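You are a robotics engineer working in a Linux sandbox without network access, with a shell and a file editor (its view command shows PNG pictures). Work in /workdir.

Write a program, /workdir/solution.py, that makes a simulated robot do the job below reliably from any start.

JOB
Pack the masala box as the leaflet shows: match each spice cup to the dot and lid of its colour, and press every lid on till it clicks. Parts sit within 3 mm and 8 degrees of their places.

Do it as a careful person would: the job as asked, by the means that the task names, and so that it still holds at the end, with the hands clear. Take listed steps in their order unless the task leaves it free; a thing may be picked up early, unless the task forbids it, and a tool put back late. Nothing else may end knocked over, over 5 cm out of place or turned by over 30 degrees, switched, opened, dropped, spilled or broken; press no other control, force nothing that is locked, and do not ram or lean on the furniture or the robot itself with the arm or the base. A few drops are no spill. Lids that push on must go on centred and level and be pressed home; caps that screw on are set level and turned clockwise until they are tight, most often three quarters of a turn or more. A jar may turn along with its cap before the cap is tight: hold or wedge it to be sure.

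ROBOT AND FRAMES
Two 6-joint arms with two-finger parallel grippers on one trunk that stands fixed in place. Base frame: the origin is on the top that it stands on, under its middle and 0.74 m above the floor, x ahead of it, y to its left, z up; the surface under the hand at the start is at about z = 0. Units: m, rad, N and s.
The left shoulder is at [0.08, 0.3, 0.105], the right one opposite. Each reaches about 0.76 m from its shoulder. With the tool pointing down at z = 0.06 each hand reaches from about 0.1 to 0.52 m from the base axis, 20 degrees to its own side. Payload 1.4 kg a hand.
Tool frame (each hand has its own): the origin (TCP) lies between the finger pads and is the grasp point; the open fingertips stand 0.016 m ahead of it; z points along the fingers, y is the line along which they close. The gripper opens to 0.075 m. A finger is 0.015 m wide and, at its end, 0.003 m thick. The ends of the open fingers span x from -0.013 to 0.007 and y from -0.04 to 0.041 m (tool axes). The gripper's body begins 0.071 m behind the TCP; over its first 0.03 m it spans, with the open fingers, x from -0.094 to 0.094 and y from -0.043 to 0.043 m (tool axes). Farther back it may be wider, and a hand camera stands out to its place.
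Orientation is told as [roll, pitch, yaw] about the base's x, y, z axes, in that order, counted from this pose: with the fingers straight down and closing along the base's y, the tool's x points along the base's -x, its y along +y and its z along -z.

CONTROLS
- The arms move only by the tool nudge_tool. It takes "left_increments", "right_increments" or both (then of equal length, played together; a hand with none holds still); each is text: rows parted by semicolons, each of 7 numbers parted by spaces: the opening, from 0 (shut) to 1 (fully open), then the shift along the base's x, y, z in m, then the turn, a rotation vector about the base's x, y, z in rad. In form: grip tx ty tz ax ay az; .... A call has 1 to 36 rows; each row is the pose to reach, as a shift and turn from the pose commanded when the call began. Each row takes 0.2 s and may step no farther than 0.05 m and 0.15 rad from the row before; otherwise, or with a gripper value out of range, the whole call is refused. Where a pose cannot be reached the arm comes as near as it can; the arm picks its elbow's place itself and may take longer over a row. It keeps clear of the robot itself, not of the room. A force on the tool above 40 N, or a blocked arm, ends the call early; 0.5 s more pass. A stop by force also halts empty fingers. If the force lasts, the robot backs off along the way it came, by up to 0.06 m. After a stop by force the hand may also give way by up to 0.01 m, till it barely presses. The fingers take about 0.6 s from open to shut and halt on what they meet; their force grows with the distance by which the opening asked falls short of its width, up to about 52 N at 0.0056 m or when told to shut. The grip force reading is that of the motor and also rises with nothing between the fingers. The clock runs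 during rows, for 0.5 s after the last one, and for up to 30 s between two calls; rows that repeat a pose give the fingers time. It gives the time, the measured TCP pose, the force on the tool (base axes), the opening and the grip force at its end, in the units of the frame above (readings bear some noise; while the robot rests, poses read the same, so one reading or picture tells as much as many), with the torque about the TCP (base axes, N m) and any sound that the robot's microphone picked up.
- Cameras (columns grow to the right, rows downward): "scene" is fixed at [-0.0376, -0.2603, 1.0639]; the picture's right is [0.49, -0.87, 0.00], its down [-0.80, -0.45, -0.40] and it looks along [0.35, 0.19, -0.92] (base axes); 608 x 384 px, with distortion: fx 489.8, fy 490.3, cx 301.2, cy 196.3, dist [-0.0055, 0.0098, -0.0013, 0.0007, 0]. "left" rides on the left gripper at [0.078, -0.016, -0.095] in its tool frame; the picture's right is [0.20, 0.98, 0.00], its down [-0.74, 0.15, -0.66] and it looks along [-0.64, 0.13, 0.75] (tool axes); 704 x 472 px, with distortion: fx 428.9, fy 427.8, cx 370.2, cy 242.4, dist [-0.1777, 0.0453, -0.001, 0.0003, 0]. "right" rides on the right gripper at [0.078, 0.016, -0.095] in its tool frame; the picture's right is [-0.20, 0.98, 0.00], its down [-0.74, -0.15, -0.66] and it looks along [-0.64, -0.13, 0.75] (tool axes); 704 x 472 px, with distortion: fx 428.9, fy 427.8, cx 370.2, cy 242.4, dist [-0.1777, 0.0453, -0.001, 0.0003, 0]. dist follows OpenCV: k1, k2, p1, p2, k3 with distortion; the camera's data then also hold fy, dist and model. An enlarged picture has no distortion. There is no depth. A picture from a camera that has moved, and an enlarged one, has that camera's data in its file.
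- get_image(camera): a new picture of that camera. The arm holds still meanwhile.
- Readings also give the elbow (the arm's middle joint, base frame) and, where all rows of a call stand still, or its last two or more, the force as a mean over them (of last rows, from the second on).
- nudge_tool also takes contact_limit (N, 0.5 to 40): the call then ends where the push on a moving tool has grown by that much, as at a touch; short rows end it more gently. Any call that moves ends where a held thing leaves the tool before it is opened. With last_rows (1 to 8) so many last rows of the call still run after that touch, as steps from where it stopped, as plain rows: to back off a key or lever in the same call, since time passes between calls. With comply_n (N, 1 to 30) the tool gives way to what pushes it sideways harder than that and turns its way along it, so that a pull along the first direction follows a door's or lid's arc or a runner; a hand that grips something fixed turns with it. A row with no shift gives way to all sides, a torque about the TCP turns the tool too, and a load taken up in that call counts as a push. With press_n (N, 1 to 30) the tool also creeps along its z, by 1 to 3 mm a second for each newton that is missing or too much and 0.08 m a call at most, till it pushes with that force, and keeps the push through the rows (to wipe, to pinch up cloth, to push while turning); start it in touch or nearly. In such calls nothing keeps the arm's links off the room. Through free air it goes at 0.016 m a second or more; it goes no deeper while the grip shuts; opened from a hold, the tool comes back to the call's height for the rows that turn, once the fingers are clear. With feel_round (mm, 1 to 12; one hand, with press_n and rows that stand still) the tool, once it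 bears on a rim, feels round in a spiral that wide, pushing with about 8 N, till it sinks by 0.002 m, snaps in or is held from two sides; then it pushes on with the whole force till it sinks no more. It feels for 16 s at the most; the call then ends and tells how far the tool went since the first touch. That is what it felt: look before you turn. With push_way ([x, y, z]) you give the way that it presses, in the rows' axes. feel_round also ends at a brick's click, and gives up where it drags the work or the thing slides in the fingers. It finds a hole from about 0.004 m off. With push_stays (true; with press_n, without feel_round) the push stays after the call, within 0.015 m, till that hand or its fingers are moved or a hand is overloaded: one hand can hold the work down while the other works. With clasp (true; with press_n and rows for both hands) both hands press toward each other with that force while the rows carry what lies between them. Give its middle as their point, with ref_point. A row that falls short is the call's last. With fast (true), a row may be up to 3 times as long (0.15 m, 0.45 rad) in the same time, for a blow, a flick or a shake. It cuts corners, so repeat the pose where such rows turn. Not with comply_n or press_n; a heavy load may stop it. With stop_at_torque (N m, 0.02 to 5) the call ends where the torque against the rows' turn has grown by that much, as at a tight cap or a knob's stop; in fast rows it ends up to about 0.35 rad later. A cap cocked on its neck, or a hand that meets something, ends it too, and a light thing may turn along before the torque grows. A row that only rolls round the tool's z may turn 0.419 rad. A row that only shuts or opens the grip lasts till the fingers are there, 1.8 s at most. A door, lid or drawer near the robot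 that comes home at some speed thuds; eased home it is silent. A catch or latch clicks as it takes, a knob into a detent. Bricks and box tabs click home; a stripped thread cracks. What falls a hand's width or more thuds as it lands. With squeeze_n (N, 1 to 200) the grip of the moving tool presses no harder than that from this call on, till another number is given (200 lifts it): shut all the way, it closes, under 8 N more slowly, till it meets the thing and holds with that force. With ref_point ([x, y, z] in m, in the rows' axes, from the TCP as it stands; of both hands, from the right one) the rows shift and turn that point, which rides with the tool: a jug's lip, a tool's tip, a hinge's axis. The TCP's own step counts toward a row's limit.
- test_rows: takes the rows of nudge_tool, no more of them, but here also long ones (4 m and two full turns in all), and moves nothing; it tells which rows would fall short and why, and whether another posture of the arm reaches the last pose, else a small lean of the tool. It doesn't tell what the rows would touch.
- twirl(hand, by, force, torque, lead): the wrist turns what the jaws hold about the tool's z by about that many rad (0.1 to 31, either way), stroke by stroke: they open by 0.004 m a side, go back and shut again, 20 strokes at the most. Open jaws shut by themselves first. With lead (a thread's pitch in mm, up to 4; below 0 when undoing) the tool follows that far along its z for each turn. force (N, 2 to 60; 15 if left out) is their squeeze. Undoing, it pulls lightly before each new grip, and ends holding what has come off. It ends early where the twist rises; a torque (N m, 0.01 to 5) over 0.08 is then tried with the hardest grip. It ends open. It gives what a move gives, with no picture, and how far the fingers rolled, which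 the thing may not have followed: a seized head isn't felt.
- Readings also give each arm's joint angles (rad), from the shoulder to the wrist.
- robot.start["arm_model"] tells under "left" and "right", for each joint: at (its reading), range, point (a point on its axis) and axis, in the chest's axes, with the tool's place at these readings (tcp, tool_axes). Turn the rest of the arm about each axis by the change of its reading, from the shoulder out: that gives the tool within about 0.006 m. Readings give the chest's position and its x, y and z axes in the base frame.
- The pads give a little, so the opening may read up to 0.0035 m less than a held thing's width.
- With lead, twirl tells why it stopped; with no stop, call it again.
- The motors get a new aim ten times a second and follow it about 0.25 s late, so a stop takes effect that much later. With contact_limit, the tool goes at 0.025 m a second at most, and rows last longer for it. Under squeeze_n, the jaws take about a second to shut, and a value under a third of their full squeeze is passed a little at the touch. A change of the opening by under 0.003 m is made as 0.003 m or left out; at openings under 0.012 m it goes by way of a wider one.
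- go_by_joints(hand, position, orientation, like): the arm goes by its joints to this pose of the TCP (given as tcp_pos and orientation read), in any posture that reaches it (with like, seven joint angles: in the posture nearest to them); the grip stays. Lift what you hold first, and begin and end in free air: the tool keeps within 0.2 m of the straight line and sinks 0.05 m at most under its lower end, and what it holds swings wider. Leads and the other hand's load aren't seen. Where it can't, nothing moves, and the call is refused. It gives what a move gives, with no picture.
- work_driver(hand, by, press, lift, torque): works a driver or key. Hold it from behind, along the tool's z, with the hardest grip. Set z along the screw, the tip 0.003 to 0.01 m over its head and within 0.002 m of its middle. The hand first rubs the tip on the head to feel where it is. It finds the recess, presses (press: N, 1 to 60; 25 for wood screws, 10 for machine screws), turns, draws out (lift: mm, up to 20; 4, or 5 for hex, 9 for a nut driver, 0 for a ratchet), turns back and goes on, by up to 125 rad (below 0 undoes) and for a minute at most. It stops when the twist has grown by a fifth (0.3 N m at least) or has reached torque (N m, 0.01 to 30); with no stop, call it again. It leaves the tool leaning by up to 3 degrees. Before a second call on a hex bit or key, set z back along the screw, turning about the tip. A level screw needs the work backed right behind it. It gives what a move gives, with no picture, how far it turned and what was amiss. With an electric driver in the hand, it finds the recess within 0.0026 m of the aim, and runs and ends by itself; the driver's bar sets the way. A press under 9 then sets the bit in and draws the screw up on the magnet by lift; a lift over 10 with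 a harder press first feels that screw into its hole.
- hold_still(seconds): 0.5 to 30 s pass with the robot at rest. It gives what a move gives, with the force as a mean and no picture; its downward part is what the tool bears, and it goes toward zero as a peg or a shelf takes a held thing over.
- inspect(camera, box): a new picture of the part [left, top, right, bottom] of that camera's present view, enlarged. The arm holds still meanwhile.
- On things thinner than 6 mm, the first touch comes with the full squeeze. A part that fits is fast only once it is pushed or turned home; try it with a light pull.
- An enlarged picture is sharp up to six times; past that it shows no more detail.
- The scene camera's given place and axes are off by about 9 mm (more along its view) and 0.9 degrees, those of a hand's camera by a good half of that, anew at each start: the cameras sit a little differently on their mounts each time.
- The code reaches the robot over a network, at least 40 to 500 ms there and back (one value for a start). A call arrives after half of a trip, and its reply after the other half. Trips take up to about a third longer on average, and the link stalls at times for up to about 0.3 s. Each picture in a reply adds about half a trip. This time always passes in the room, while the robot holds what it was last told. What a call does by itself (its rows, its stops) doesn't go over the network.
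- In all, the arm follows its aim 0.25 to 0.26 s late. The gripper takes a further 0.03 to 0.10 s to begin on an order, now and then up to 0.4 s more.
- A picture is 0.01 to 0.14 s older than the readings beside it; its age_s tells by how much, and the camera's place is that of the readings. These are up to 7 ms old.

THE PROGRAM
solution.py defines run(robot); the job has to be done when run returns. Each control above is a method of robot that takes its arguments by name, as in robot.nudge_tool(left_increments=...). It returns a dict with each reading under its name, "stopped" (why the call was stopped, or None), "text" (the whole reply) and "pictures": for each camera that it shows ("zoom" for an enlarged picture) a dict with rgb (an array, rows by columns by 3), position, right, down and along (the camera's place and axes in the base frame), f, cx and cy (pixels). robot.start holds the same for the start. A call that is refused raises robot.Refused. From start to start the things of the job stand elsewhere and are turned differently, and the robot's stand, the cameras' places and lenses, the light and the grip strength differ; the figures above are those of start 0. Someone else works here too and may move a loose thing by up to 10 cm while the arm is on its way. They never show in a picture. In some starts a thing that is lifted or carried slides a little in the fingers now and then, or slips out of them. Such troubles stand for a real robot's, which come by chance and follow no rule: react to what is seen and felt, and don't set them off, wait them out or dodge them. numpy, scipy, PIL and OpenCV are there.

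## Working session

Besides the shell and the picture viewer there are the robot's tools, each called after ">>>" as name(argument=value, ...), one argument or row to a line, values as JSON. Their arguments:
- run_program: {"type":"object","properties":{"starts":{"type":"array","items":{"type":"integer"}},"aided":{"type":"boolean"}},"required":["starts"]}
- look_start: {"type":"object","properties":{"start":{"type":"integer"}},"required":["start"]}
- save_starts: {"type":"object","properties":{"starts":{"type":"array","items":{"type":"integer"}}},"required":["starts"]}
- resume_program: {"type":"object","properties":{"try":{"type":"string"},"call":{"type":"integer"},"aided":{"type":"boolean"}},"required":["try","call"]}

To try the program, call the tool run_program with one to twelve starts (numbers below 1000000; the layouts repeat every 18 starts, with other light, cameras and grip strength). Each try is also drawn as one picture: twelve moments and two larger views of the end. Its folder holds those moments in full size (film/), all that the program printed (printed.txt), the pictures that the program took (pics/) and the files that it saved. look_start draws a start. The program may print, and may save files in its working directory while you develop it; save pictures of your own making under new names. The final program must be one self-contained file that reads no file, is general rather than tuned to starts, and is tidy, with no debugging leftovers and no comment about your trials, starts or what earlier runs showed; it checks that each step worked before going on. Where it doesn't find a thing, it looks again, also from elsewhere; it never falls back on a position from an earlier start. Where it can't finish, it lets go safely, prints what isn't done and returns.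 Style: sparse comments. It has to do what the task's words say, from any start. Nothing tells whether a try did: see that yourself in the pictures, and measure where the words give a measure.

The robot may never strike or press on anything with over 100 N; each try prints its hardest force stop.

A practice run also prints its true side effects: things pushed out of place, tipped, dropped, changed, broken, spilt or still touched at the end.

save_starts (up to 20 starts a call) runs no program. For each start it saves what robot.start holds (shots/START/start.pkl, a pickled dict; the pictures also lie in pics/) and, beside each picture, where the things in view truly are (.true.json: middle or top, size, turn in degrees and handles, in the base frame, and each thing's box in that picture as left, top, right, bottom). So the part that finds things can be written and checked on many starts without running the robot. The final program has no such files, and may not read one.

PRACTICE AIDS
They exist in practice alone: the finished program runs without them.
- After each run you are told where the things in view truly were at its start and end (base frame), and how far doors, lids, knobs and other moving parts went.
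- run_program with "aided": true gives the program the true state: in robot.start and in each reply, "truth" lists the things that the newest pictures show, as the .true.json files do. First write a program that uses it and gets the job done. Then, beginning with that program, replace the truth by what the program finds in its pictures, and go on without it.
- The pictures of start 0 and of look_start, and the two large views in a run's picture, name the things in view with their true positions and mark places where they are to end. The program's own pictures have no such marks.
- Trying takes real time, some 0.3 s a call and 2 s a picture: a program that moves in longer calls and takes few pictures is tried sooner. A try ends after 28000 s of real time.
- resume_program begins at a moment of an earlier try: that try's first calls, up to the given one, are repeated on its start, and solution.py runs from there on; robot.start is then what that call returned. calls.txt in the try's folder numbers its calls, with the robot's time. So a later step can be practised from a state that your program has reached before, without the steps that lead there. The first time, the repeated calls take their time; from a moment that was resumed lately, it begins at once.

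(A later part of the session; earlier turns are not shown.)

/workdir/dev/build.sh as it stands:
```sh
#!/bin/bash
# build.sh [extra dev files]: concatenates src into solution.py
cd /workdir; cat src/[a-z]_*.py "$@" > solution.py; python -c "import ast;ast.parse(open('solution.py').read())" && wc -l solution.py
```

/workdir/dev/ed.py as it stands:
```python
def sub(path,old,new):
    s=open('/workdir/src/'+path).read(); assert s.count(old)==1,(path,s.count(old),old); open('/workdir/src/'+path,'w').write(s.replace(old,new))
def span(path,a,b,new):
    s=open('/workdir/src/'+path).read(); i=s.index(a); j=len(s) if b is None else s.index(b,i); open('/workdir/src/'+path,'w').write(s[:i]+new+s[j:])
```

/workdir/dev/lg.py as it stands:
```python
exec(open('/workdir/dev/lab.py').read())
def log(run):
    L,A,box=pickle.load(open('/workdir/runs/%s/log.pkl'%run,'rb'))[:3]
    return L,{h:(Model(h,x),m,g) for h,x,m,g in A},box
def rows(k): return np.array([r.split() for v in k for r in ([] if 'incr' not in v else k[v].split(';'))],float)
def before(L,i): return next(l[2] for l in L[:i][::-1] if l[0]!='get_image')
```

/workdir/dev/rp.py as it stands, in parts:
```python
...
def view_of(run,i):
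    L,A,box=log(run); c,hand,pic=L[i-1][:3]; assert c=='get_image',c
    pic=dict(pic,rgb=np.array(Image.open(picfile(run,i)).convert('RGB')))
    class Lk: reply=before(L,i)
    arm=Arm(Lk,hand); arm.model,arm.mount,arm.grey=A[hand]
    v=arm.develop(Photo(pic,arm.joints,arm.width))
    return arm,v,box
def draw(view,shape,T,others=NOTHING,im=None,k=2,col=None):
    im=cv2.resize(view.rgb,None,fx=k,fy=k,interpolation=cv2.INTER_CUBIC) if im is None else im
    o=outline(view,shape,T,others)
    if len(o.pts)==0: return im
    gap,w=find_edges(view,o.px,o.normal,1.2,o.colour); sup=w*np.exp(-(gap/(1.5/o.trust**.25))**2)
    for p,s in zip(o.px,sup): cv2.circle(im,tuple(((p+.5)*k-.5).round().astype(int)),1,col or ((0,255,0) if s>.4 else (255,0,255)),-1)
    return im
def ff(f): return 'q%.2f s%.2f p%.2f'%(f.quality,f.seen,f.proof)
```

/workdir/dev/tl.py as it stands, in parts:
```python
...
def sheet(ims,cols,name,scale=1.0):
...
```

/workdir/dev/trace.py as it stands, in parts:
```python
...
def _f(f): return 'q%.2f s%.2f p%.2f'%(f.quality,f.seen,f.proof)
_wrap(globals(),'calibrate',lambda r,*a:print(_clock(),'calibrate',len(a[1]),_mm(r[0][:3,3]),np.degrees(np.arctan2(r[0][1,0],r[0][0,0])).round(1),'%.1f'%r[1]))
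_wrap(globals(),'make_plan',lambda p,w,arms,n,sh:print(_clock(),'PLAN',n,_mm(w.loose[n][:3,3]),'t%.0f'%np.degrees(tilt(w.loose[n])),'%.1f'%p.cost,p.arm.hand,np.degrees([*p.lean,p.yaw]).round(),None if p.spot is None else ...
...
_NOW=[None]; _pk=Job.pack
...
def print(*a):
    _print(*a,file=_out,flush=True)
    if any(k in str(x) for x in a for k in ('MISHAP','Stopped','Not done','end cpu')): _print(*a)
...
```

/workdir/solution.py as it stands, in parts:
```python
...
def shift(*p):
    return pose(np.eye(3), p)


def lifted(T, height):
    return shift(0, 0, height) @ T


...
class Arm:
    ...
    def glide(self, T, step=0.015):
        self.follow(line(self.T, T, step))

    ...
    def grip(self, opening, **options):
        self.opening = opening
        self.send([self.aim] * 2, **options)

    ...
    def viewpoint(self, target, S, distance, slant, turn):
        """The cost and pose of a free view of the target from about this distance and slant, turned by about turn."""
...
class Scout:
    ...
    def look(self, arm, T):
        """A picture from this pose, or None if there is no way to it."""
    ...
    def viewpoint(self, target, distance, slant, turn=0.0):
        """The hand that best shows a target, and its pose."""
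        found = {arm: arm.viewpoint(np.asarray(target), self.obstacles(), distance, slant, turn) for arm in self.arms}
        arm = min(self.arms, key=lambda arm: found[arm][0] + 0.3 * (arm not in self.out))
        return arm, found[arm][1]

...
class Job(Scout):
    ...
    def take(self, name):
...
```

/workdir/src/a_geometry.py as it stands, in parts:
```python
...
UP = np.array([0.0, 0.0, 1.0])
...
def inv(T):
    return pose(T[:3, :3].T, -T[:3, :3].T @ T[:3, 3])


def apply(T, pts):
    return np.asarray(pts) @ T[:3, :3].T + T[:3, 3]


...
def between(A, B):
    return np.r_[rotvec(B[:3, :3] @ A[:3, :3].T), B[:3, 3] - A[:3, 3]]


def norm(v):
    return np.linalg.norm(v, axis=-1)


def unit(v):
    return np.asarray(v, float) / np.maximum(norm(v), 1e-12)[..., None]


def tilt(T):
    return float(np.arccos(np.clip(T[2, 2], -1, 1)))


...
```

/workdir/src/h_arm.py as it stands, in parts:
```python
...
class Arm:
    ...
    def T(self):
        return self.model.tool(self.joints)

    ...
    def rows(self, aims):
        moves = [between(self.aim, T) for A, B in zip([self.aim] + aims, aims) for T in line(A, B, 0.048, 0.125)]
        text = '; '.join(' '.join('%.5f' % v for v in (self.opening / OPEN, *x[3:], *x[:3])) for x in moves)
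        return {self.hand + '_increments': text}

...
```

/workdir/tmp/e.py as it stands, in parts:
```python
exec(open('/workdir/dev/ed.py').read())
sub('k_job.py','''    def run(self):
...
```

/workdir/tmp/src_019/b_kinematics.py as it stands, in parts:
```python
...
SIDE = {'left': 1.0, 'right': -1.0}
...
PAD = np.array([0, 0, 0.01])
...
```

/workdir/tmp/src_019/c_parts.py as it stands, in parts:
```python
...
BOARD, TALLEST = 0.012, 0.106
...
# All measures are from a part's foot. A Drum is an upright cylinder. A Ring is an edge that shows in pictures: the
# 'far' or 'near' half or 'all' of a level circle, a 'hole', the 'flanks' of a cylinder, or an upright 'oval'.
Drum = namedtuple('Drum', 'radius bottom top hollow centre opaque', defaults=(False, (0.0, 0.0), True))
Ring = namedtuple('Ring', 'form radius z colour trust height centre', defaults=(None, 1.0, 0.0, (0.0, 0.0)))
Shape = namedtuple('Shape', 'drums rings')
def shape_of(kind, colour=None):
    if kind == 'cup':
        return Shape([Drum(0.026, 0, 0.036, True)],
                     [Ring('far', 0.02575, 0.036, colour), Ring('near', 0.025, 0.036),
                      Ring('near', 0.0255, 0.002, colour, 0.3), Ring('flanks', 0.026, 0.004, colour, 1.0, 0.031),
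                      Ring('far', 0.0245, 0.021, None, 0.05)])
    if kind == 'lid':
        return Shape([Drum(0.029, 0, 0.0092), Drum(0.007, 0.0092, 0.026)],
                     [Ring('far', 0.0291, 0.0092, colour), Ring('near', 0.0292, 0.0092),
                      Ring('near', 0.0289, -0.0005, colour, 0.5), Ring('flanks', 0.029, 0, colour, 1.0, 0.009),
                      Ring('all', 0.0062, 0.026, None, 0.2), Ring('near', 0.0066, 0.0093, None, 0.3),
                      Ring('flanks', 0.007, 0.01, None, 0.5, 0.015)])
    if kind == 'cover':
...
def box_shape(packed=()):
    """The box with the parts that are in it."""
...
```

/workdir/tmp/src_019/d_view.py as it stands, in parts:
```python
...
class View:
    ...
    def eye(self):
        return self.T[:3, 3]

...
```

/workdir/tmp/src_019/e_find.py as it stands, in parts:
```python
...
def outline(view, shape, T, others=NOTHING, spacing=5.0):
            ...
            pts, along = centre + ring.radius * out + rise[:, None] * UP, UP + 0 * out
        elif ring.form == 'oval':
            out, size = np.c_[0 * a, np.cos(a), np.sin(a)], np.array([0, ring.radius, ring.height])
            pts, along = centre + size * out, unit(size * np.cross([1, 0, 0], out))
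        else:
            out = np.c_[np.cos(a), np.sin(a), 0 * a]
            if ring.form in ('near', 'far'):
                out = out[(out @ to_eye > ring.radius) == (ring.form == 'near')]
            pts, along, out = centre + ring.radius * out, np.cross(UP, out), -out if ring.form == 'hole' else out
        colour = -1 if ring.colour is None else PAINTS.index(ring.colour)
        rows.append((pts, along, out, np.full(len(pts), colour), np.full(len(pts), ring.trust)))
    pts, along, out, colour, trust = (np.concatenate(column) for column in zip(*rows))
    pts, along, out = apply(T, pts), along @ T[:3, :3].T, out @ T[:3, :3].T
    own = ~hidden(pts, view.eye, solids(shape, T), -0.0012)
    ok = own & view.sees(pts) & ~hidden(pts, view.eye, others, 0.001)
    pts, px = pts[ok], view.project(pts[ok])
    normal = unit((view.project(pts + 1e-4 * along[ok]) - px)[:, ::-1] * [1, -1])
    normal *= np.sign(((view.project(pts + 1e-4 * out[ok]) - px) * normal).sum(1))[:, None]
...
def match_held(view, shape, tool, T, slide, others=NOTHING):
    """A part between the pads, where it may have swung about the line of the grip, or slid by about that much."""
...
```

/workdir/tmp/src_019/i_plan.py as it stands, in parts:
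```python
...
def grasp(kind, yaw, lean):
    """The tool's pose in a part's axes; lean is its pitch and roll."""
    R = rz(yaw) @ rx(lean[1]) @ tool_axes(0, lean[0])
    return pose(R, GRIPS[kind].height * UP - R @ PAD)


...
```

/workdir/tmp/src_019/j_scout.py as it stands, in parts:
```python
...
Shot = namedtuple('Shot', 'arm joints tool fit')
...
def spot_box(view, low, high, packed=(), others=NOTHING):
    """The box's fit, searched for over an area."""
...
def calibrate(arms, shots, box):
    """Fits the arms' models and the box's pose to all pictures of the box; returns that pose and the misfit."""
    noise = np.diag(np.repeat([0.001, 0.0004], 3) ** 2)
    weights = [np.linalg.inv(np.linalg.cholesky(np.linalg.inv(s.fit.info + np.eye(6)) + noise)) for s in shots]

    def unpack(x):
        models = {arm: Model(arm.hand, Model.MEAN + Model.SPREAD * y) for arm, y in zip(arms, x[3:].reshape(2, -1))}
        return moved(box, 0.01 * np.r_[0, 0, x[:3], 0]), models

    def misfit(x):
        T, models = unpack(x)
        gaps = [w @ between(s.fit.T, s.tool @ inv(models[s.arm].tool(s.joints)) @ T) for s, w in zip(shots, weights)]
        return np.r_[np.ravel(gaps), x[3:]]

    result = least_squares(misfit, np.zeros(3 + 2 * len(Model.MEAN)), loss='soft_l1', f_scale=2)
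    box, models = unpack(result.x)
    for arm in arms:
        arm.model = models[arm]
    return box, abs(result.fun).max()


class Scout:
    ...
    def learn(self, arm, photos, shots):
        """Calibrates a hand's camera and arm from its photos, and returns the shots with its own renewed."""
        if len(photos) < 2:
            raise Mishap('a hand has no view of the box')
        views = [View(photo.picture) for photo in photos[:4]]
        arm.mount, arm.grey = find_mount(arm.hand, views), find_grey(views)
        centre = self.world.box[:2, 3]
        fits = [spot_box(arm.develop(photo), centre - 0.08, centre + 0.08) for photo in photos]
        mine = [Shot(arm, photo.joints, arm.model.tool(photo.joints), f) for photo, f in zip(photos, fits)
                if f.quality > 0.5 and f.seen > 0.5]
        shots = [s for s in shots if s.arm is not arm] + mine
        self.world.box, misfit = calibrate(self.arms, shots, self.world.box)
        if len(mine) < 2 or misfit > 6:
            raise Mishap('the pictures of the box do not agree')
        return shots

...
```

View /workdir/tmp/a.png

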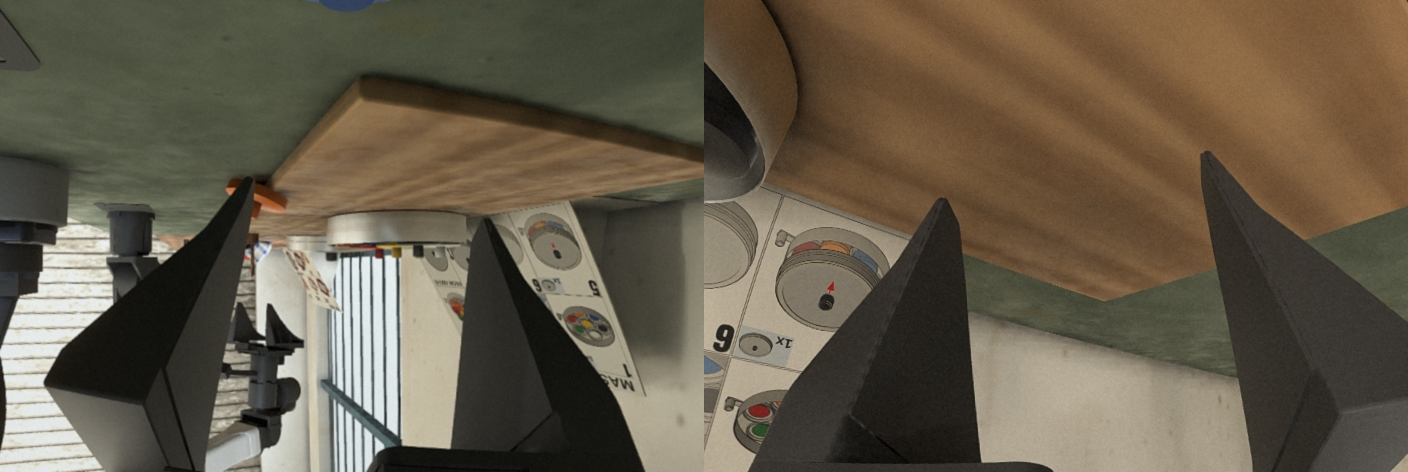

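```bash
cd /workdir && grep -h "calibrate" runs/0[12][089]_start*/trace.txt | awk '{print $3,$NF}' | sort -k2 -n | awk '{printf "%s:%s ", $1,$2}'; echo; cat > tmp/t.py <<'E'
exec(open('/workdir/dev/rp.py').read())
run='020_start102'; L,A,box=log(run)
idx=[i+1 for i,l in enumerate(L[:33]) if l[0]=='get_image' and l[1]!='scene']
class Lk: reply=before(L,33)
arms=[Arm(Lk,h) for h in SIDE]; shots=[]; ims=[]
for a in arms: a.model,a.mount,a.grey=A[a.hand]
for i in idx:
    arm,v,_=view_of(run,i); c=box[:2,3]; f=spot_box(v,c-.08,c+.08)
    ok=f.quality>.5 and f.seen>.5
    print(i,arm.hand,ff(f),ok,between(box,f.T)*1e3,'dist %.2f'%norm(v.eye-box[:3,3]), np.sqrt(np.diag(np.linalg.inv(f.info+np.eye(6))))*1e3 if ok else '')
    if ok: shots.append(Shot(arms[arm.hand=='right'],arm.joints,arm.T,f)); ims.append(draw(v,box_shape(),f.T,k=1))
sheet(ims,3,'a',.7)
E
python tmp/t.py
```

```text
3:0.8 3:1.0 3:1.0 3:1.1 3:1.1 3:1.2 6:1.2 6:1.2 6:1.2 6:1.2 3:1.4 3:1.4 6:1.4 6:1.4 7:1.4 3:1.5 3:1.5 6:1.5 6:1.5 6:1.5 6:1.5 6:1.5 6:1.5 6:1.5 6:1.5 3:1.6 3:1.6 3:1.6 6:1.6 6:1.6 6:1.6 6:1.6 6:1.6 6:1.6 8:1.6 3:1.7 3:1.7 3:1.7 3:1.7 3:1.7 3:1.7 6:1.7 6:1.7 6:1.7 6:1.7 6:1.7 6:1.7 7:1.7 3:1.8 3:1.8 6:1.8 7:1.8 9:1.8 3:1.9 6:1.9 6:1.9 6:1.9 6:2.0 3:2.1 3:2.1 3:2.1 6:2.1 6:2.1 6:2.1 6:2.1 6:2.1 7:2.1 6:2.2 6:2.2 6:2.2 6:2.2 7:2.2 3:2.3 3:2.3 3:2.3 6:2.3 6:2.3 6:2.3 6:2.3 6:2.3 8:2.3 6:2.4 6:2.4 7:2.4 7:2.4 7:2.4 7:2.4 7:2.4 8:2.4 3:2.5 6:2.5 6:2.5 6:2.5 6:2.5 7:2.5 8:2.5 3:2.6 3:2.6 3:2.6 6:2.6 6:2.6 3:2.7 7:2.7 7:2.7 9:2.7 2:2.8 5:2.8 6:2.8 7:2.8 7:2.8 3:2.9 8:2.9 6:3.0 8:3.1 8:3.1 8:3.1 9:3.1 6:3.2 6:3.2 10:3.3 3:3.3 7:3.3 9:3.3 8:3.5 6:3.6 3:3.7 7:3.7 7:3.7 9:3.8 7:4.0 7:4.1 7:4.2 7:4.2 8:4.2 8:4.2 8:4.5 6:4.9 7:5.0 8:5.0 7:5.1 10:6.0 8:6.0 
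3 left q0.60 s0.93 p2.38 True [-0.02 -5.33  9.75 -3.16 -3.6  -2.3 ] dist 0.39 [3.81 4.27 6.78 0.29 1.34 0.74]
5 left q0.63 s0.94 p3.21 True [-2.72  0.66  0.09 -2.46 -0.95  0.04] dist 0.39 [3.4  3.84 3.72 0.82 0.78 0.76]
7 left q0.62 s0.85 p2.59 True [-3.19 -1.2  -4.31 -2.86 -1.97 -0.61] dist 0.40 [4.24 3.89 7.2  1.33 0.4  0.74]
11 right q0.69 s0.91 p3.51 True [-5.19 -1.15  0.64 -2.09 -1.48 -0.11] dist 0.31 [2.78 3.11 1.98 0.28 0.19 0.36]
13 right q0.69 s0.88 p3.25 True [ 0.55 -0.28  2.71 -2.87 -1.31 -0.2 ] dist 0.32 [2.77 2.97 2.27 0.28 0.09 0.29]
15 right q0.70 s0.84 p3.54 True [-1.17  3.44  5.98 -2.94 -0.35  0.08] dist 0.25 [3.38 3.82 1.4  0.06 0.1  0.22]
18 right q0.52 s0.60 p1.37 True [-11.83  -1.18  -2.72   5.    -0.01  -2.75] dist 0.43 [ 7.87  5.76 14.07  2.84  0.41  1.39]
20 right q0.55 s0.59 p1.56 True [ 1.71  0.08  7.32 -5.08  0.06  1.44] dist 0.44 [3.87 5.   7.4  1.02 1.   0.67]
22 right q0.00 s0.00 p0.00 False [   0.      0.   1880.94   50.    -86.      0.  ] dist 0.51 
24 right q0.54 s0.35 p0.83 False [-4.26 -5.15  0.54 -3.88  3.72 -1.53] dist 0.47 
27 left q0.00 s0.00 p0.00 False [    0.       0.   -1051.21   -74.      74.       0.  ] dist 0.47 
29 left q0.57 s0.65 p1.66 True [-6.85 -5.95  2.45 -4.31 -7.04 -2.12] dist 0.40 [5.07 4.75 9.11 0.41 1.11 0.61]
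31 left q0.00 s0.00 p0.00 False [   -0.      -0.   -1993.69    98.     106.       0.  ] dist 0.52 
33 left q0.54 s0.98 p1.87 True [ -2.11  -5.79  -4.88  -1.76 -10.29  -1.64] dist 0.60 [ 7.12  8.33 28.28  1.15  4.81  1.52]
```

```bash
cd /workdir && cat > tmp/t.py <<'E'
exec(open('/workdir/dev/rp.py').read())
for run,a,b in (('020_start112',180,185),):
    L,A,box=log(run)
    for i in range(a,b+1):
        c,k,r=L[i-1][:3]
        if c!='get_image':
            h=[x for x in SIDE if x+'_increments' in k][0]; print(i,h,rows(k)[-1,1:]*1e3,np.array(r[h+'_tcp_pos'])*1e3,r[h+'_ft_force'],r[h+'_joint angles'])
E
python tmp/t.py; cat runs/0[12][09]_start*/trace.txt | grep settled | python -c "
import sys,re,numpy as np
v=np.array([[float(x) for x in re.search(r'\[(.*?)\]',l).group(1).split()] for l in sys.stdin]); n=np.linalg.norm(v,axis=1)
print(len(n),np.percentile(n,[50,90,99,100])); print(v[n>1.8])"
```

```text
180 right [  6.94   6.82 -36.42  -5.15   2.19   0.31] [288.7 151.7  68.6] [0.6, 0.2, 1.1] [1.093, 0.773, 0.0, 0.984, 0.997, 1.546, 0.03]
181 right [  2.94   7.39 -17.65   3.    -1.45   2.35] [291.1 157.8  51.6] [-0.9, -1.7, 1.5] [1.093, 0.806, 0.0, 0.995, 0.953, 1.548, 0.03]
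182 right [ 0.26  1.12  0.19  2.51 -1.19  1.35] [292.  159.7  50.3] [-1.5, -5.3, -1.5] [1.094, 0.815, 0.0, 0.984, 0.953, 1.548, 0.03]
183 right [-0.19  0.17  0.84  1.64 -0.7   1.35] [292.8 160.8  50.6] [2.6, 6.0, 0.8] [1.093, 0.819, 0.0, 0.977, 0.953, 1.546, 0.026]
184 right [-0.59 -0.38  0.69 -0.56 -0.53 -1.03] [291.  158.9  48.7] [3.0, 4.9, 0.9] [1.094, 0.812, 0.0, 0.995, 0.948, 1.548, 0.026]
185 right [-0.06 -1.46 38.3  -3.46  0.58  1.27] [291.2 158.   88.8] [-2.6, -4.3, -0.7] [1.094, 0.815, 0.0, 0.833, 1.098, 1.548, 0.024]
804 [0.71414284 1.419151   2.72880667 3.88072158]
[[-1.6  0.2 -2.1]
 [ 1.8  0.2  1.6]
 [ 2.  -0.5  0.3]
 [-0.3 -0.  -2.4]
 [ 0.3  0.9  2.4]
 [ 0.5  1.8  2.1]
 [-1.6 -0.1 -0.9]
 [ 1.1 -1.2  2. ]
 [ 0.9 -0.8  1.9]
 [ 2.3  0.1  0.8]
 [-0.3  0.6 -2. ]
 [ 1.9  0.5  2.1]
 [-0.   0.3 -1.8]
 [-0.7  0.4 -1.7]
 [-1.1 -0.8 -2.2]
 [-0.4 -1.4 -3.2]
 [ 1.7  1.2  0.5]
 [-1.5  0.1 -1.8]
 [-0.1  0.9  2.6]
 [ 0.6 -0.2 -2.3]
 [ 1.1  0.6  2.4]
 [ 1.5  0.4  1. ]
 [-0.1 -0.2 -1.8]
 [ 1.1  0.3  1.6]
 [ 1.4  1.4  1.4]
 [ 0.8  1.   1.8]
 [ 1.7  0.5  0.4]
 [ 0.6 -0.1  1.7]
 [-0.9 -0.7 -1.8]
 [ 0.8  1.2  1.8]
 [-0.9  1.4 -1.5]
 [ 1.5 -0.5 -0.9]
 [-1.9  1.1 -3.2]
 [-1.2  0.5 -2.4]
 [ 1.  -0.2  2.6]
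 [ 1.6  0.7  2. ]
 [ 1.1 -1.5  1.1]
 [-0.9 -1.4 -1.2]
 [-0.6 -1.2 -3.2]
 [-1.1 -0.2 -2.6]
 [-1.1 -0.7 -1.3]]
```

```bash
cd /workdir && cat > dev/slides.py <<'E'
import sys,re,glob,numpy as np
np.set_printoptions(precision=1,suppress=True)
for f in sorted(glob.glob('/workdir/runs/%s_start*/trace.txt'%sys.argv[1])):
    first=None; out=[]
    for l in open(f):
        if "'squeeze_n'" in l: first=None; prev=None
        m=re.search(r'#(\d+) load (\w+) q([\d.]+).*pt \[(.*?)\] lean \[(.*?)\]',l)
        if m:
            v=np.array((m.group(4)+' '+m.group(5)).split(),float)
            if first is None:
                first=v
                if abs(v[:3]).max()>3.5: out.append('%s#%s first %s'%(m.group(2),m.group(1),v))
            elif abs(v-prev)[:3].max()>1.2 or abs(v-prev)[3:].max()>2.5: out.append('%s#%s q%s %s'%(m.group(2),m.group(1),m.group(3),v-prev))
            prev=v
    print(f.split('/')[-2],*out,sep=' | ')
E
python dev/slides.py '0[12][890]'
```

```text
018_start37
018_start38 | cup#150 q0.65 [ 0.9 -0.1 -1.4  1.6  0.1] | cup#152 q0.56 [ 1.3  0.2 -1.6  0.4 -0.6] | cup#173 q0.49 [ 3.1 -0.6 -2.3  1.5 -0.4] | cover#414 q0.47 [2.  0.  4.9 0.1 0.1]
018_start41
018_start42
018_start43 | cover#444 q0.37 [-1.6 -0.5  0.9  0.4 -0. ] | spoon#463 q0.59 [ 2.4  0.3 -3.1 -3.4  0.1]
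018_start45 | spoon#378 q0.51 [ 4.7  0.8 -6.1 -2.2  0.5] | spoon#436 q0.48 [-0.2 -0.3  0.   2.9 -0.6]
018_start46 | spoon#410 q0.60 [ 2.2  0.4 -3.  -2.9  0.4]
018_start47 | cover#386 q0.37 [ 0.9 -0.1  5.9 -0.4 -0.2]
018_start49 | cup#100 first [-0.  -0.1 -5.  32.  -0.5] | cup#173 q0.51 [ 1.3 -0.2  1.1  1.9 -0.4] | cup#175 q0.73 [ 0.5  0.2  0.5 -3.3  0.7] | spoon#428 q0.54 [-0.1 -0.1  0.   2.7 -0.4]
018_start50
018_start52 | cup#107 q0.53 [ 1.8 -1.3 -0.6  2.8  0.1] | cup#109 q0.53 [ 0.8 -0.3 -4.5 -6.5  0.3] | spoon#427 q0.58 [ 4.9  0.9 -6.  -4.4  0.2] | spoon#449 q0.53 [-1.4 -0.3 -0.8 13.3  3. ] | spoon#460 q0.54 [-0.1  0.1 -0.2  3.5  0.3] | spoon#490 q0.51 [-0.3 -0.2  0.   4.2 -0.8]
018_start53
019_start54 | cup#69 q0.75 [2.7 0.1 4.4 0.  0.3] | cup#93 first [-2.6 -0.  -4.6 31.5 -0.2] | cup#200 q0.75 [ 0.3  0.   2.5  2.2 -0.4]
019_start55 | cup#190 first [-5.7 -0.2  5.3 29.9  1.4] | cup#192 q0.55 [ 2.2  0.5 -1.4 -1.7 -0.9]
019_start57 | cup#68 q0.69 [ 0.7  0.1  1.3  0.8 -0.1] | cup#94 q0.47 [ 3.5  0.1 -7.4 -6.9 -0.7]
019_start58
019_start59
019_start60
019_start62 | cup#144 q0.59 [ 1.3  0.   0.   2.2 -0.3]
019_start66 | cup#71 first [-3.3 -0.1 -5.8 31.8  0.1] | lid#325 first [ 5.2  0.3 -1.2  4.8 -1.6]
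019_start69
019_start71 | cup#82 q0.65 [-0.1  0.2  1.7 -0.1  0.1] | cup#221 q0.78 [ 0.8  0.   2.  -1.7 -0.1]
019_start74 | cup#149 q0.60 [ 0.7 -0.1 -1.3  1.8  0.1] | cup#179 q0.54 [ 3.8 -0.5 -3.4  0.5 -0.2]
019_start77
020_start101 | spoon#465 q0.50 [-0.2 -0.1  0.   2.8  0. ]
020_start102
020_start103 | cup#145 q0.58 [ 2.8  0.2  3.  -2.2 -0.7]
020_start104
020_start105
020_start106 | cup#136 q0.45 [ 1.1  0.   2.  -0.2  0.1] | cup#160 q0.63 [ 0.9 -0.1 -1.3  1.6  0. ]
020_start107
020_start108 | cover#403 q0.44 [ 2.8 -0.2  6.5 -0.1 -0.7]
020_start109 | cup#49 q0.79 [ 0.6 -0.3 -1.7  2.8 -0.6] | cup#111 first [ 1.1 -0.1 -4.2 31.8 -0.1]
020_start110
020_start111
020_start112 | cup#238 q0.65 [-0.1 -0.4  1.5  1.9 -0.7]
```

```bash
cd /workdir && for p in 019_start57:94 019_start74:179 018_start38:173 018_start52:109 020_start106:136 020_start103:145; do echo $p; grep -B4 -A9 "#${p#*:} load" runs/${p%:*}/trace.txt | grep -v " box q" | cut -c1-130; done
```

```text
019_start57:94
 172.4 #86   settled [-0.3  0.  -0.1] [-3.6  0.7  0.6]
 174.7 #87 {'squeeze_n': 25} None [] [ 1.9  0.5 -0.2] w 50.8 21.6
 176.0 #89 load cup q0.51 s0.66 p0.11 pt [-0.2  0.3 -2.1] lean [51.6  0.2] w 50.8
 183.1 #92 load cup q0.54 s0.66 p0.10 pt [-1.2 -0.  -1.3] lean [52.6  0. ] w 50.8
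 185.7 #94 load cup q0.47 s0.72 p0.23 pt [ 2.3  0.1 -8.7] lean [45.7 -0.7] w 50.8
 187.5 #96 load cup q0.44 s0.73 p0.17 pt [ 2.1  0.5 -8.8] lean [45.3  0.8] w 50.8
 190.2 #97 {'contact_limit': 12} None [] [-0.5  2.8  6.2] w 50.8 21.9
 190.2   lowered, left 6.6
 192.6 PLAN ('cup', 'green') [158.8  -1.3   0. ] t0 1.2 right [26.  0. 72.] None
 203.9 #104 observe ('cup', 'green') ('q0.68 s0.81 p0.61', [166.2, -22.8, -0.9], 0)
 203.9 PLAN ('cup', 'green') [166.2 -22.7  -0.9] t0 1.2 right [26.  0. 69.] None
 207.1 #106 observe ('cup', 'green') ('q0.70 s0.79 p0.63', [165.8, -22.6, -1.0], 0)
 210.9 #108   settled [ 0.7  0.5 -0.3] [-2.5 -1.5  1.7]
 213.2 #109 {'squeeze_n': 25} None [] [-0.1 -0.4  1.5] w 51.1 21.7
019_start74:179
 302.8 #172   settled [ 0.4  0.1 -0.6] [-1.   2.   5.4]
 305.3 #173 {'squeeze_n': 25} None [] [-1.7 -3.8 -0.2] w 51.5 21.0
 306.7 #175 load cup q0.57 s0.67 p0.14 pt [-0.6  0.1  0. ] lean [52.3 -0.8] w 51.5
 310.4 #177 load cup q0.57 s0.68 p0.14 pt [-0.2  0.1 -0.8] lean [51.8 -1.3] w 51.5
 313.1 #179 load cup q0.54 s0.71 p0.22 pt [ 3.6 -0.4 -4.2] lean [52.3 -1.5] w 51.5
 314.4 #181 load cup q0.52 s0.71 p0.20 pt [ 4.2 -0.5 -4.6] lean [52.7 -1.6] w 51.5
 316.9 #182 {'contact_limit': 12} None [] [0.8 0.7 2.6] w 51.5 21.4
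 316.9   lowered, left 3.1
 319.3 PLAN ('cup', 'blue') [114.5  79.5   0. ] t0 0.7 left [ 13.   0. -76.] None
 331.4 #189 observe ('cup', 'blue') ('q0.68 s0.82 p0.54', [119.8, 97.8, 0.2], 1)
 331.4 PLAN ('cup', 'blue') [119.8  97.5   0.2] t0 0.7 left [ 13.   0. -74.] None
 335.2 #191 observe ('cup', 'blue') ('q0.68 s0.82 p0.55', [119.4, 97.1, 0.2], 0)
 339.7 #193   settled [-0.8  0.  -0.4] [-3.6 -2.9 -4.1]
 341.8 #194 {'squeeze_n': 25} None [] [-0.7  1.7 -0.6] w 50.3 21.3
018_start38:173
 338.0 #166   settled [-0.3  0.  -0.2] [-2.6  3.1  8.2]
 340.2 #167 {'squeeze_n': 25} None [] [0.1 0.9 1.2] w 51.2 20.3
 341.6 #169 load cup q0.59 s0.67 p0.15 pt [-0.7 -0.3  0.7] lean [53.1 -0. ] w 51.2
 346.1 #171 load cup q0.57 s0.66 p0.14 pt [-0.4  0.  -0.4] lean [52.   0.2] w 51.2
 349.2 #173 load cup q0.49 s0.71 p0.17 pt [ 2.7 -0.6 -2.7] lean [53.5 -0.2] w 51.2
 351.2 #175 load cup q0.49 s0.70 p0.18 pt [ 2.7 -0.6 -2.8] lean [53.1 -0.2] w 51.2
 354.2 #176 {'contact_limit': 12} None [] [-0.3 -1.5  4.7] w 51.2 20.6
 354.2   lowered, left 4.7
 357.0 PLAN ('cup', 'blue') [114.2  78.1   0. ] t0 0.7 left [ 13.   0. -76.] None
 369.5 #183 observe ('cup', 'blue') ('q0.73 s0.82 p0.61', [114.7, 98.2, 0.4], 0)
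 369.5 PLAN ('cup', 'blue') [114.8  98.1   0.4] t0 0.7 left [ 13.   0. -75.] None
 373.4 #185 observe ('cup', 'blue') ('q0.73 s0.82 p0.63', [116.0, 98.0, 0.5], 0)
 379.2 #188   settled [-0.  -0.2  0.2] [-1.2 -1.4 -1.3]
 381.4 #189 {'squeeze_n': 25} None [] [-0.4  0.3  0. ] w 51.0 20.8
018_start52:109
 287.6 #101   settled [-0.3 -0.2  0.4] [-5.2  1.1 -1.9]
 289.7 #102 {'squeeze_n': 25} None [] [-4.3  0.2 -0.3] w 51.4 24.6
 291.3 #104 load cup q0.54 s0.64 p0.13 pt [-1.5 -0.  -1.5] lean [52.  -0.2] w 51.4
 298.7 #107 load cup q0.53 s0.66 p0.11 pt [ 0.3 -1.3 -2.1] lean [54.8 -0.1] w 51.4
 301.9 #109 load cup q0.53 s0.71 p0.31 pt [ 1.1 -1.6 -6.6] lean [48.3  0.2] w 51.4
 305.7 #110 {'contact_limit': 12} None [] [-1.8  3.4  6.3] w 51.4 24.4
 305.7   lowered, left 5.0
 309.0 PLAN ('cup', 'green') [181.3 -49.4   0. ] t0 0.7 right [20.  0. 64.] None
 321.1 #117 observe ('cup', 'green') ('q0.62 s0.81 p0.54', [188.9, -69.1, 0.9], 1)
 321.1 PLAN ('cup', 'green') [189.  -69.3   0.9] t0 0.7 right [20.  0. 61.] None
 325.1 #119 observe ('cup', 'green') ('q0.66 s0.81 p0.57', [188.6, -68.4, 0.6], 2)
 330.3 #121   settled [ 0.   0.1 -0.4] [-0.1 -1.1 -0.3]
 332.7 #122 {'squeeze_n': 25} None [] [-0.2 -0.4  0.1] w 51.0 23.6
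 334.2 #124 load cup q0.61 s0.80 p0.49 pt [-0.  -0.4 -1.1] lean [18.7 -1.1] w 51.0
020_start106:136
 215.4 #129 observe ('cup', 'white') ('q0.71 s1.00 p0.80', [412.5, 97.7, 10.7], 0)
 220.0 #131   settled [-0.2 -0.4  0.1] [-5.2 -1.9 -3.2]
 221.8 #132 {'squeeze_n': 25} None [] [3.  2.9 2.6] w 51.1 24.0
 223.1 #134 load cup q0.63 s0.78 p0.47 pt [ 0.6 -0.  -0.4] lean [26.1 -0.1] w 51.1
 225.8 #136 load cup q0.45 s0.80 p0.18 pt [ 1.7 -0.   1.6] lean [25.9 -0. ] w 50.9
 227.5 #138 load cup q0.46 s0.80 p0.20 pt [ 1.6 -0.   1.7] lean [25.9 -0. ] w 50.9
 233.1 #143   settled [1.3 0.3 1.2] [-0.9 -2.7  0.4]
 234.5 #144 {'contact_limit': 12} None [] [ 0.5 -0.3  0.6] w 50.9 22.8
 234.5   lowered, left 0.8
 238.1 #148 SITS ('cup', 'white') q0.50 s0.84 p0.32 [ 0.  -0.  -0.1] tilt [ 1.1 -0.1 -0. ]
 240.1 PLAN ('cup', 'black') [534.1 323.7   8.7] t2 0.6 left [20.  0.  3.] None
020_start103:145
 210.8 #138 observe ('cup', 'black') ('q0.58 s1.00 p0.51', [454.0, 178.6, 10.4], 1)
 214.2 #140   settled [ 0.3 -0.1 -0.4] [6.4 5.1 2. ]
 216.2 #141 {'squeeze_n': 25} None [] [-0.2 -0.5  0.6] w 51.3 22.6
 217.4 #143 load cup q0.63 s0.76 p0.36 pt [ 1.9 -0.  -2.9] lean [32.   0.5] w 51.3
 221.1 #145 load cup q0.58 s0.82 p0.45 pt [4.7 0.2 0.1] lean [29.8 -0.2] w 51.0
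 223.0 #147 load cup q0.56 s0.82 p0.42 pt [4.6 0.1 0.2] lean [29.8 -0.2] w 51.0
 224.2 #149 load cup q0.46 s0.82 p0.22 pt [ 4.8  0.4 -0.2] lean [29.8 -0.3] w 51.0
 226.2 #151 load cup q0.53 s0.81 p0.36 pt [4.3 0.  0.4] lean [29.8 -0.3] w 51.0
 227.9 #152   settled [ 0.3 -0.4 -0.5] [ 0.7 -0.7  2.9]
 229.3 #153 {'contact_limit': 12} None [] [ 4.9 -4.3  0.1] w 51.0 22.2
```

```bash
cd /workdir && cat > tmp/t.py <<'E'
exec(open('/workdir/dev/rp.py').read())
ims=[]
for run,idx,c in (('019_start57',(89,92,94),'green'),('019_start74',(175,177,179),'blue')):
    Ld=inv(grasp('cup',0,np.radians([52,0])))
    for i in idx:
        arm,v,box=view_of(run,i); sh=shape_of('cup',c)
        f=match_held(v,sh,arm.T,arm.T@Ld,.006); Ld=inv(arm.T)@f.T
        print(run,i,ff(f),arm.T[:3,3]*1e3,f.T[:3,3]*1e3,np.degrees(tilt(f.T)))
        ims.append(draw(v,sh,f.T,k=1))
sheet(ims,3,'a',.9)
E
python tmp/t.py
```

```text
019_start57 89 q0.51 s0.66 p0.11 [546.22 319.57  57.74] [537.78 320.13  29.58] 28.980726231341855
019_start57 92 q0.54 s0.66 p0.10 [158.61  -1.22 117.68] [158.73  -1.37  88.34] 14.760881071522471
019_start57 94 q0.47 s0.72 p0.23 [157.76  -0.36  48.21] [156.98   3.82  22.01] 7.719858680920062
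019_start74 175 q0.57 s0.67 p0.14 [160.05 233.25  51.41] [169.24 239.    22.57] 27.593734829133275
019_start74 177 q0.57 s0.68 p0.14 [113.98  77.63 123.19] [113.78  77.36  92.76] 14.443493002658183
019_start74 179 q0.54 s0.71 p0.22 [113.71  79.21  51.59] [113.39  73.9   21.53] 14.44688901512754
```

View /workdir/tmp/a.png

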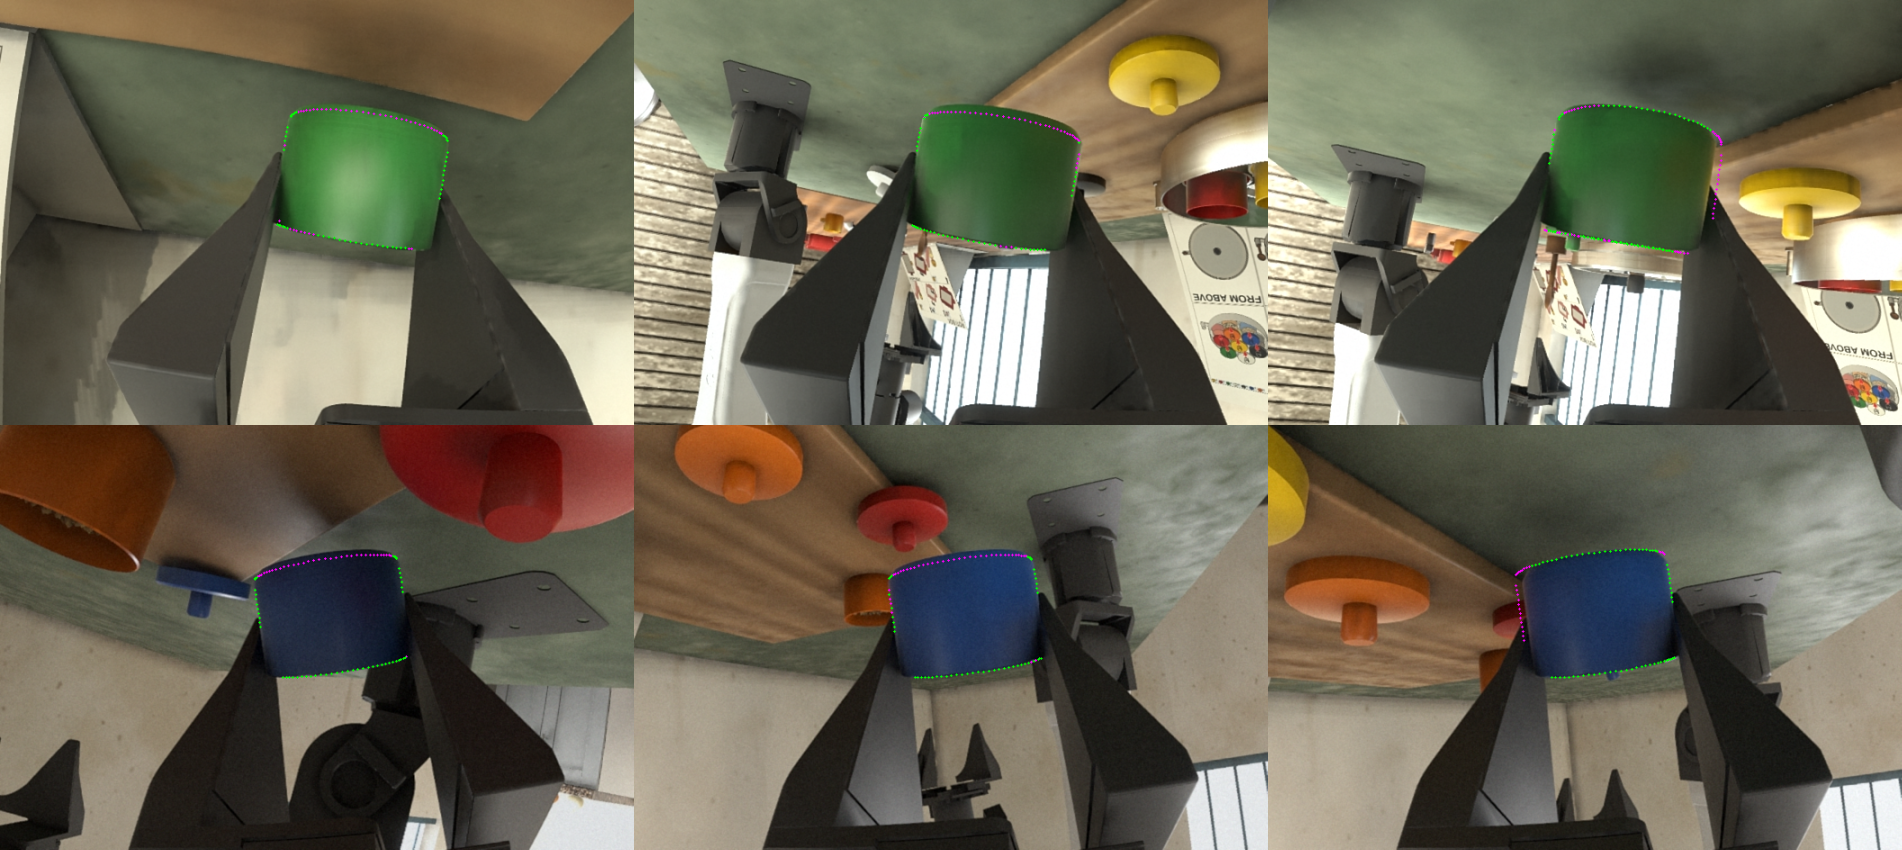

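```bash
cd /workdir && python - <<'E'
exec(open('dev/ed.py').read())
sub('j_scout.py','returns that pose and the misfit."""','returns that pose and the shots that agree."""')
sub('j_scout.py','''    return box, abs(result.fun).max()
''','''    return box, [s for k, s in enumerate(shots) if abs(result.fun[6 * k:6 * k + 6]).max() < 8]
''')
sub('j_scout.py','''        shots = [s for s in shots if s.arm is not arm] + mine
        self.world.box, misfit = calibrate(self.arms, shots, self.world.box)
        if len(mine) < 2 or misfit > 6:
''','''        self.world.box, shots = calibrate(self.arms, [s for s in shots if s.arm is not arm] + mine, self.world.box)
        if sum(s.arm is arm for s in shots) < 2:
''')
s=open('dev/trace.py').read().replace("'%.1f'%r[1]))","len(r[1])))"); open('dev/trace.py','w').write(s)
E
cat dev/ev2.py dev/evalset.py | head -70; ls dev
```

```text
exec(open('/workdir/dev/evalset.py').read())
R=pickle.load(open('/workdir/tmp/det.pkl','rb'))
T=sorted([x for x in R if x[5]=='true' and x[7]>0.8 and x[8]<0.3 and x[12]],key=lambda x:-norm(x[9])-0.0005*abs(x[10]))[:12]
T+=sorted([x for x in R if x[5]=='kind' and x[7]>0.6 and x[13]>x[14]],key=lambda x:-x[13])[:12:2]
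T+=sorted([x for x in R if x[5]=='false' and x[7]>0.6],key=lambda x:-x[13])[:24:2]
ims={}
for r in RUNS:
  if any(x[0]==r for x in T):
    V=views(r)[0]
    for j,x in enumerate(T):
      if x[0]!=r: continue
      v=V[x[1]]; c=v.project(apply(x[11],[0,0,0.018])).astype(int); o=np.clip(c-75,0,[704-150,472-150])
      im=cv2.resize(v.rgb[o[1]:o[1]+150,o[0]:o[0]+150],None,fx=2,fy=2,interpolation=cv2.INTER_CUBIC); draw(im,v,shape_of(x[3],x[4]),x[11],k=2,o=o)
      cv2.putText(im,'%s %s %.2f %.2f/%.2f %.0f'%(x[3],x[5],x[6],x[13],x[14],x[10]),(5,15),0,0.5,(255,255,0),1); cv2.putText(im,'%s %d %s'%(r[4:],x[1],(x[9]*1e3).round(0)),(5,290),0,0.5,(255,255,0),1); ims[j]=im
sheet([ims[j] for j in sorted(ims)],6,'m')
exec(open('/workdir/dev/lab.py').read())
MT=pickle.load(open('/workdir/tmp/mounts.pkl','rb')); PO={(d['run'],d['i']):d for d in pickle.load(open('/workdir/tmp/poses.pkl','rb'))}
P2={(d[0],d[1]):d for d in pickle.load(open('/workdir/tmp/poses2.pkl','rb'))}
P3=pickle.load(open('/workdir/tmp/poses3.pkl','rb'))
def views(r):
    L,m,o=things(r); V=[]
    for i,l in enumerate(L):
        v=View(l['pic']); v.raw=v.T; v.good=P2[r,i][3]<0.6 and P2[r,i][4]>=3; v.T=P3[r,i]; v.mask_fingers(MT[r,l['hand']],0.075); v.hand=l['hand']; v.tag=l['tag']; v.l=l; V.append(v)
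    for h in SIDE:
        g=find_grey([v for v in V if v.hand==h])
        for v in V:
            if v.hand==h: classify(v,g)
    return V,shift(*m['box'][:2],0.012),o
PAL=np.array([(230,200,0),(220,0,0),(0,170,0),(255,255,255),(0,0,0),(0,0,255),(255,120,0),(120,60,0),(150,120,140)],float)
def paint(v):
    o=v.odds; s=o.sum(0)[...,None]; im=np.einsum('khw,kc->hwc',o,PAL)/np.maximum(s,1)+np.maximum(1-s,0)*[0,200,200]
    return (im*(1-0.5*v.hand_mask[...,None])).astype(np.uint8)
def draw(im,v,shape,T,c=(255,0,255),k=1,o=(0,0),others=NOTHING):
    for p in outline(v,shape,T,others)[1]: cv2.circle(im,tuple(np.round((p-o)*k+(k-1)/2).astype(int)),1,c,-1)
a1.py
a2.py
a3.py
a4.py
a5.py
a6.py
arm1.py
arm2.py
arm3.py
arm4.py
boxes.py
build.sh
cam.py
dims.py
dry.py
e1.py
e2.py
e3.py
e4.py
e5.py
ed.py
ev1.py
ev2.py
ev3.py
ev4.py
ev5.py
ev6.py
ev7.py
ev8.py
evalset.py
explib.py
fit0.py
fit1.py
kin.py
lab.py
lay.py
lg.py
load.py
mk.sh
mkresume.py
plot.py
rp.py
slides.py
slips.py
tl.py
trace.py
x_settle.py
```

```bash
cd /workdir && python - <<'E'
exec(open('dev/ed.py').read())
sub('e_find.py','''            pts, along, out = centre + ring.radius * out, np.cross(UP, out), -out if ring.form == 'hole' else out
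''','''            grazed = unit(to_eye[2] * out - (out @ to_eye - ring.radius)[:, None] * UP)
            pts, along = centre + ring.radius * out + ring.height * grazed, np.cross(UP, out)
            out = -out if ring.form == 'hole' else out
''')
E
cat > tmp/t.py <<'E'
exec(open('/workdir/dev/rp.py').read())
import re
cases=[]
for run in ['019_start57','019_start74','020_start102','020_start105','020_start108','020_start110']:
    LL=log(run); log_=log; 
    name=None
    for l in open('runs/%s/trace.txt'%run):
        m=re.search(r"PLAN \('(\w+)', '?(\w+)",l)
        if m: name=m.groups()
        m=re.search(r'#(\d+) load cup .*pt \[(.*?)\] lean \[(.*?)\]',l)
        if m:
            lean=np.radians([float(x) for x in m.group(3).split()]); pt=np.array(m.group(2).split(),float)/1e3
            if not cases or cases[-1][4]!=(run,name) or lean[0]>.7:
                arm,v,box=view_of(run,int(m.group(1))); v.odds=v.odds.astype(np.float16)
                cases.append((arm.T,v,name[1],lean,(run,name)))
print(len(cases))
for rho in (None,.002,.003,.0035,.004,.005):
    out=[]
    for T,v,c,lean,_ in cases:
        sh=shape_of('cup',c); o=v.odds; v.odds=o.astype(np.float32)
        if rho: sh.rings[2]=Ring('near',.026-rho,rho,c,.3,rho)
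        f=match_held(v,sh,T,T@inv(grasp('cup',0,lean*[1,0])),.006); v.odds=o
        out.append([lean[0],f.quality,f.proof,*(apply(inv(T)@f.T,.024*UP)-PAD)*1e3])
    out=np.array(out); st=out[:,0]>.7
    print(rho,'steep',out[st,1:].mean(0),out[st,3:].std(0),'other',out[~st,1:].mean(0),out[~st,3:].std(0))
E
python tmp/t.py
```

```text
48
None steep [ 0.53  0.15  0.83  0.11 -2.96] [1.75 0.21 2.93] other [ 0.69  0.5   0.62  0.04 -0.97] [0.95 0.13 1.02]
0.002 steep [ 0.6   0.29 -0.42  0.08 -2.39] [0.22 0.17 2.19] other [ 0.67  0.41  0.2   0.07 -0.52] [1.07 0.18 0.99]
0.003 steep [ 0.6   0.3   0.14  0.12 -2.33] [0.22 0.11 1.87] other [ 0.69  0.47  0.33  0.07 -0.66] [1.   0.17 0.97]
0.0035 steep [ 0.61  0.3   0.38  0.14 -2.01] [0.23 0.12 1.01] other [ 0.7   0.49  0.45  0.06 -0.8 ] [0.98 0.14 0.98]
0.004 steep [ 0.6   0.3   0.6   0.13 -2.12] [0.26 0.11 1.06] other [ 0.7   0.51  0.59  0.04 -0.95] [0.95 0.12 1.02]
0.005 steep [ 0.59  0.27  1.1   0.14 -2.53] [0.31 0.17 1.15] other [ 0.7   0.48  0.82  0.   -1.19] [0.9  0.08 1.08]
```

```bash
cd /workdir && python - <<'E'
exec(open('dev/ed.py').read())
sub('c_parts.py',"Ring('near', 0.0255, 0.002, colour, 0.3)","Ring('near', 0.022, 0.004, colour, 0.3, 0.004)")
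sub('c_parts.py',"""or an upright 'oval'.
""","""or an upright 'oval'.
# A circle's height is the radius to which that edge is rounded.
""")
E
cat > dev/x_drop.py <<'E'

# experiment: let the spoon fall, then photograph it
def _exp(self):
    rng=np.random.default_rng(int(self.link.reply['left_tcp_pos'][0]*1e4)); name=('spoon',None); w=self.world; _NOW[0]=name
    plan=self.take(name); arm=plan.arm; a=rng.uniform(-.3,1.8); d=rng.choice([0,.01,.03,.06,.1])
    T=lifted(arm.T,.035); arm.glide(T); arm.load=None
    arm.glide(shift(d*np.cos(a),d*np.sin(a),0)@T); arm.grip(.04); arm.grip(.04); p=np.r_[arm.T[:2,3],BOARD]
    for dist,slant,turn in ((.26,.45,0),(.26,.45,.8),(.26,.45,-.8),(.18,.5,0),(.33,.6,.4)):
        w.surveyed=False; self.look(*self.viewpoint(p,dist,slant,turn))
    self.link.robot.inspect(camera=arm.hand,box=[200,60,540,290])
    _pickle.dump((w.loose,self.origin),open('loose.pkl','wb'))
Job.pack_all=_exp
E
dev/build.sh dev/trace.py dev/x_drop.py
```

```text
1791 solution.py
```

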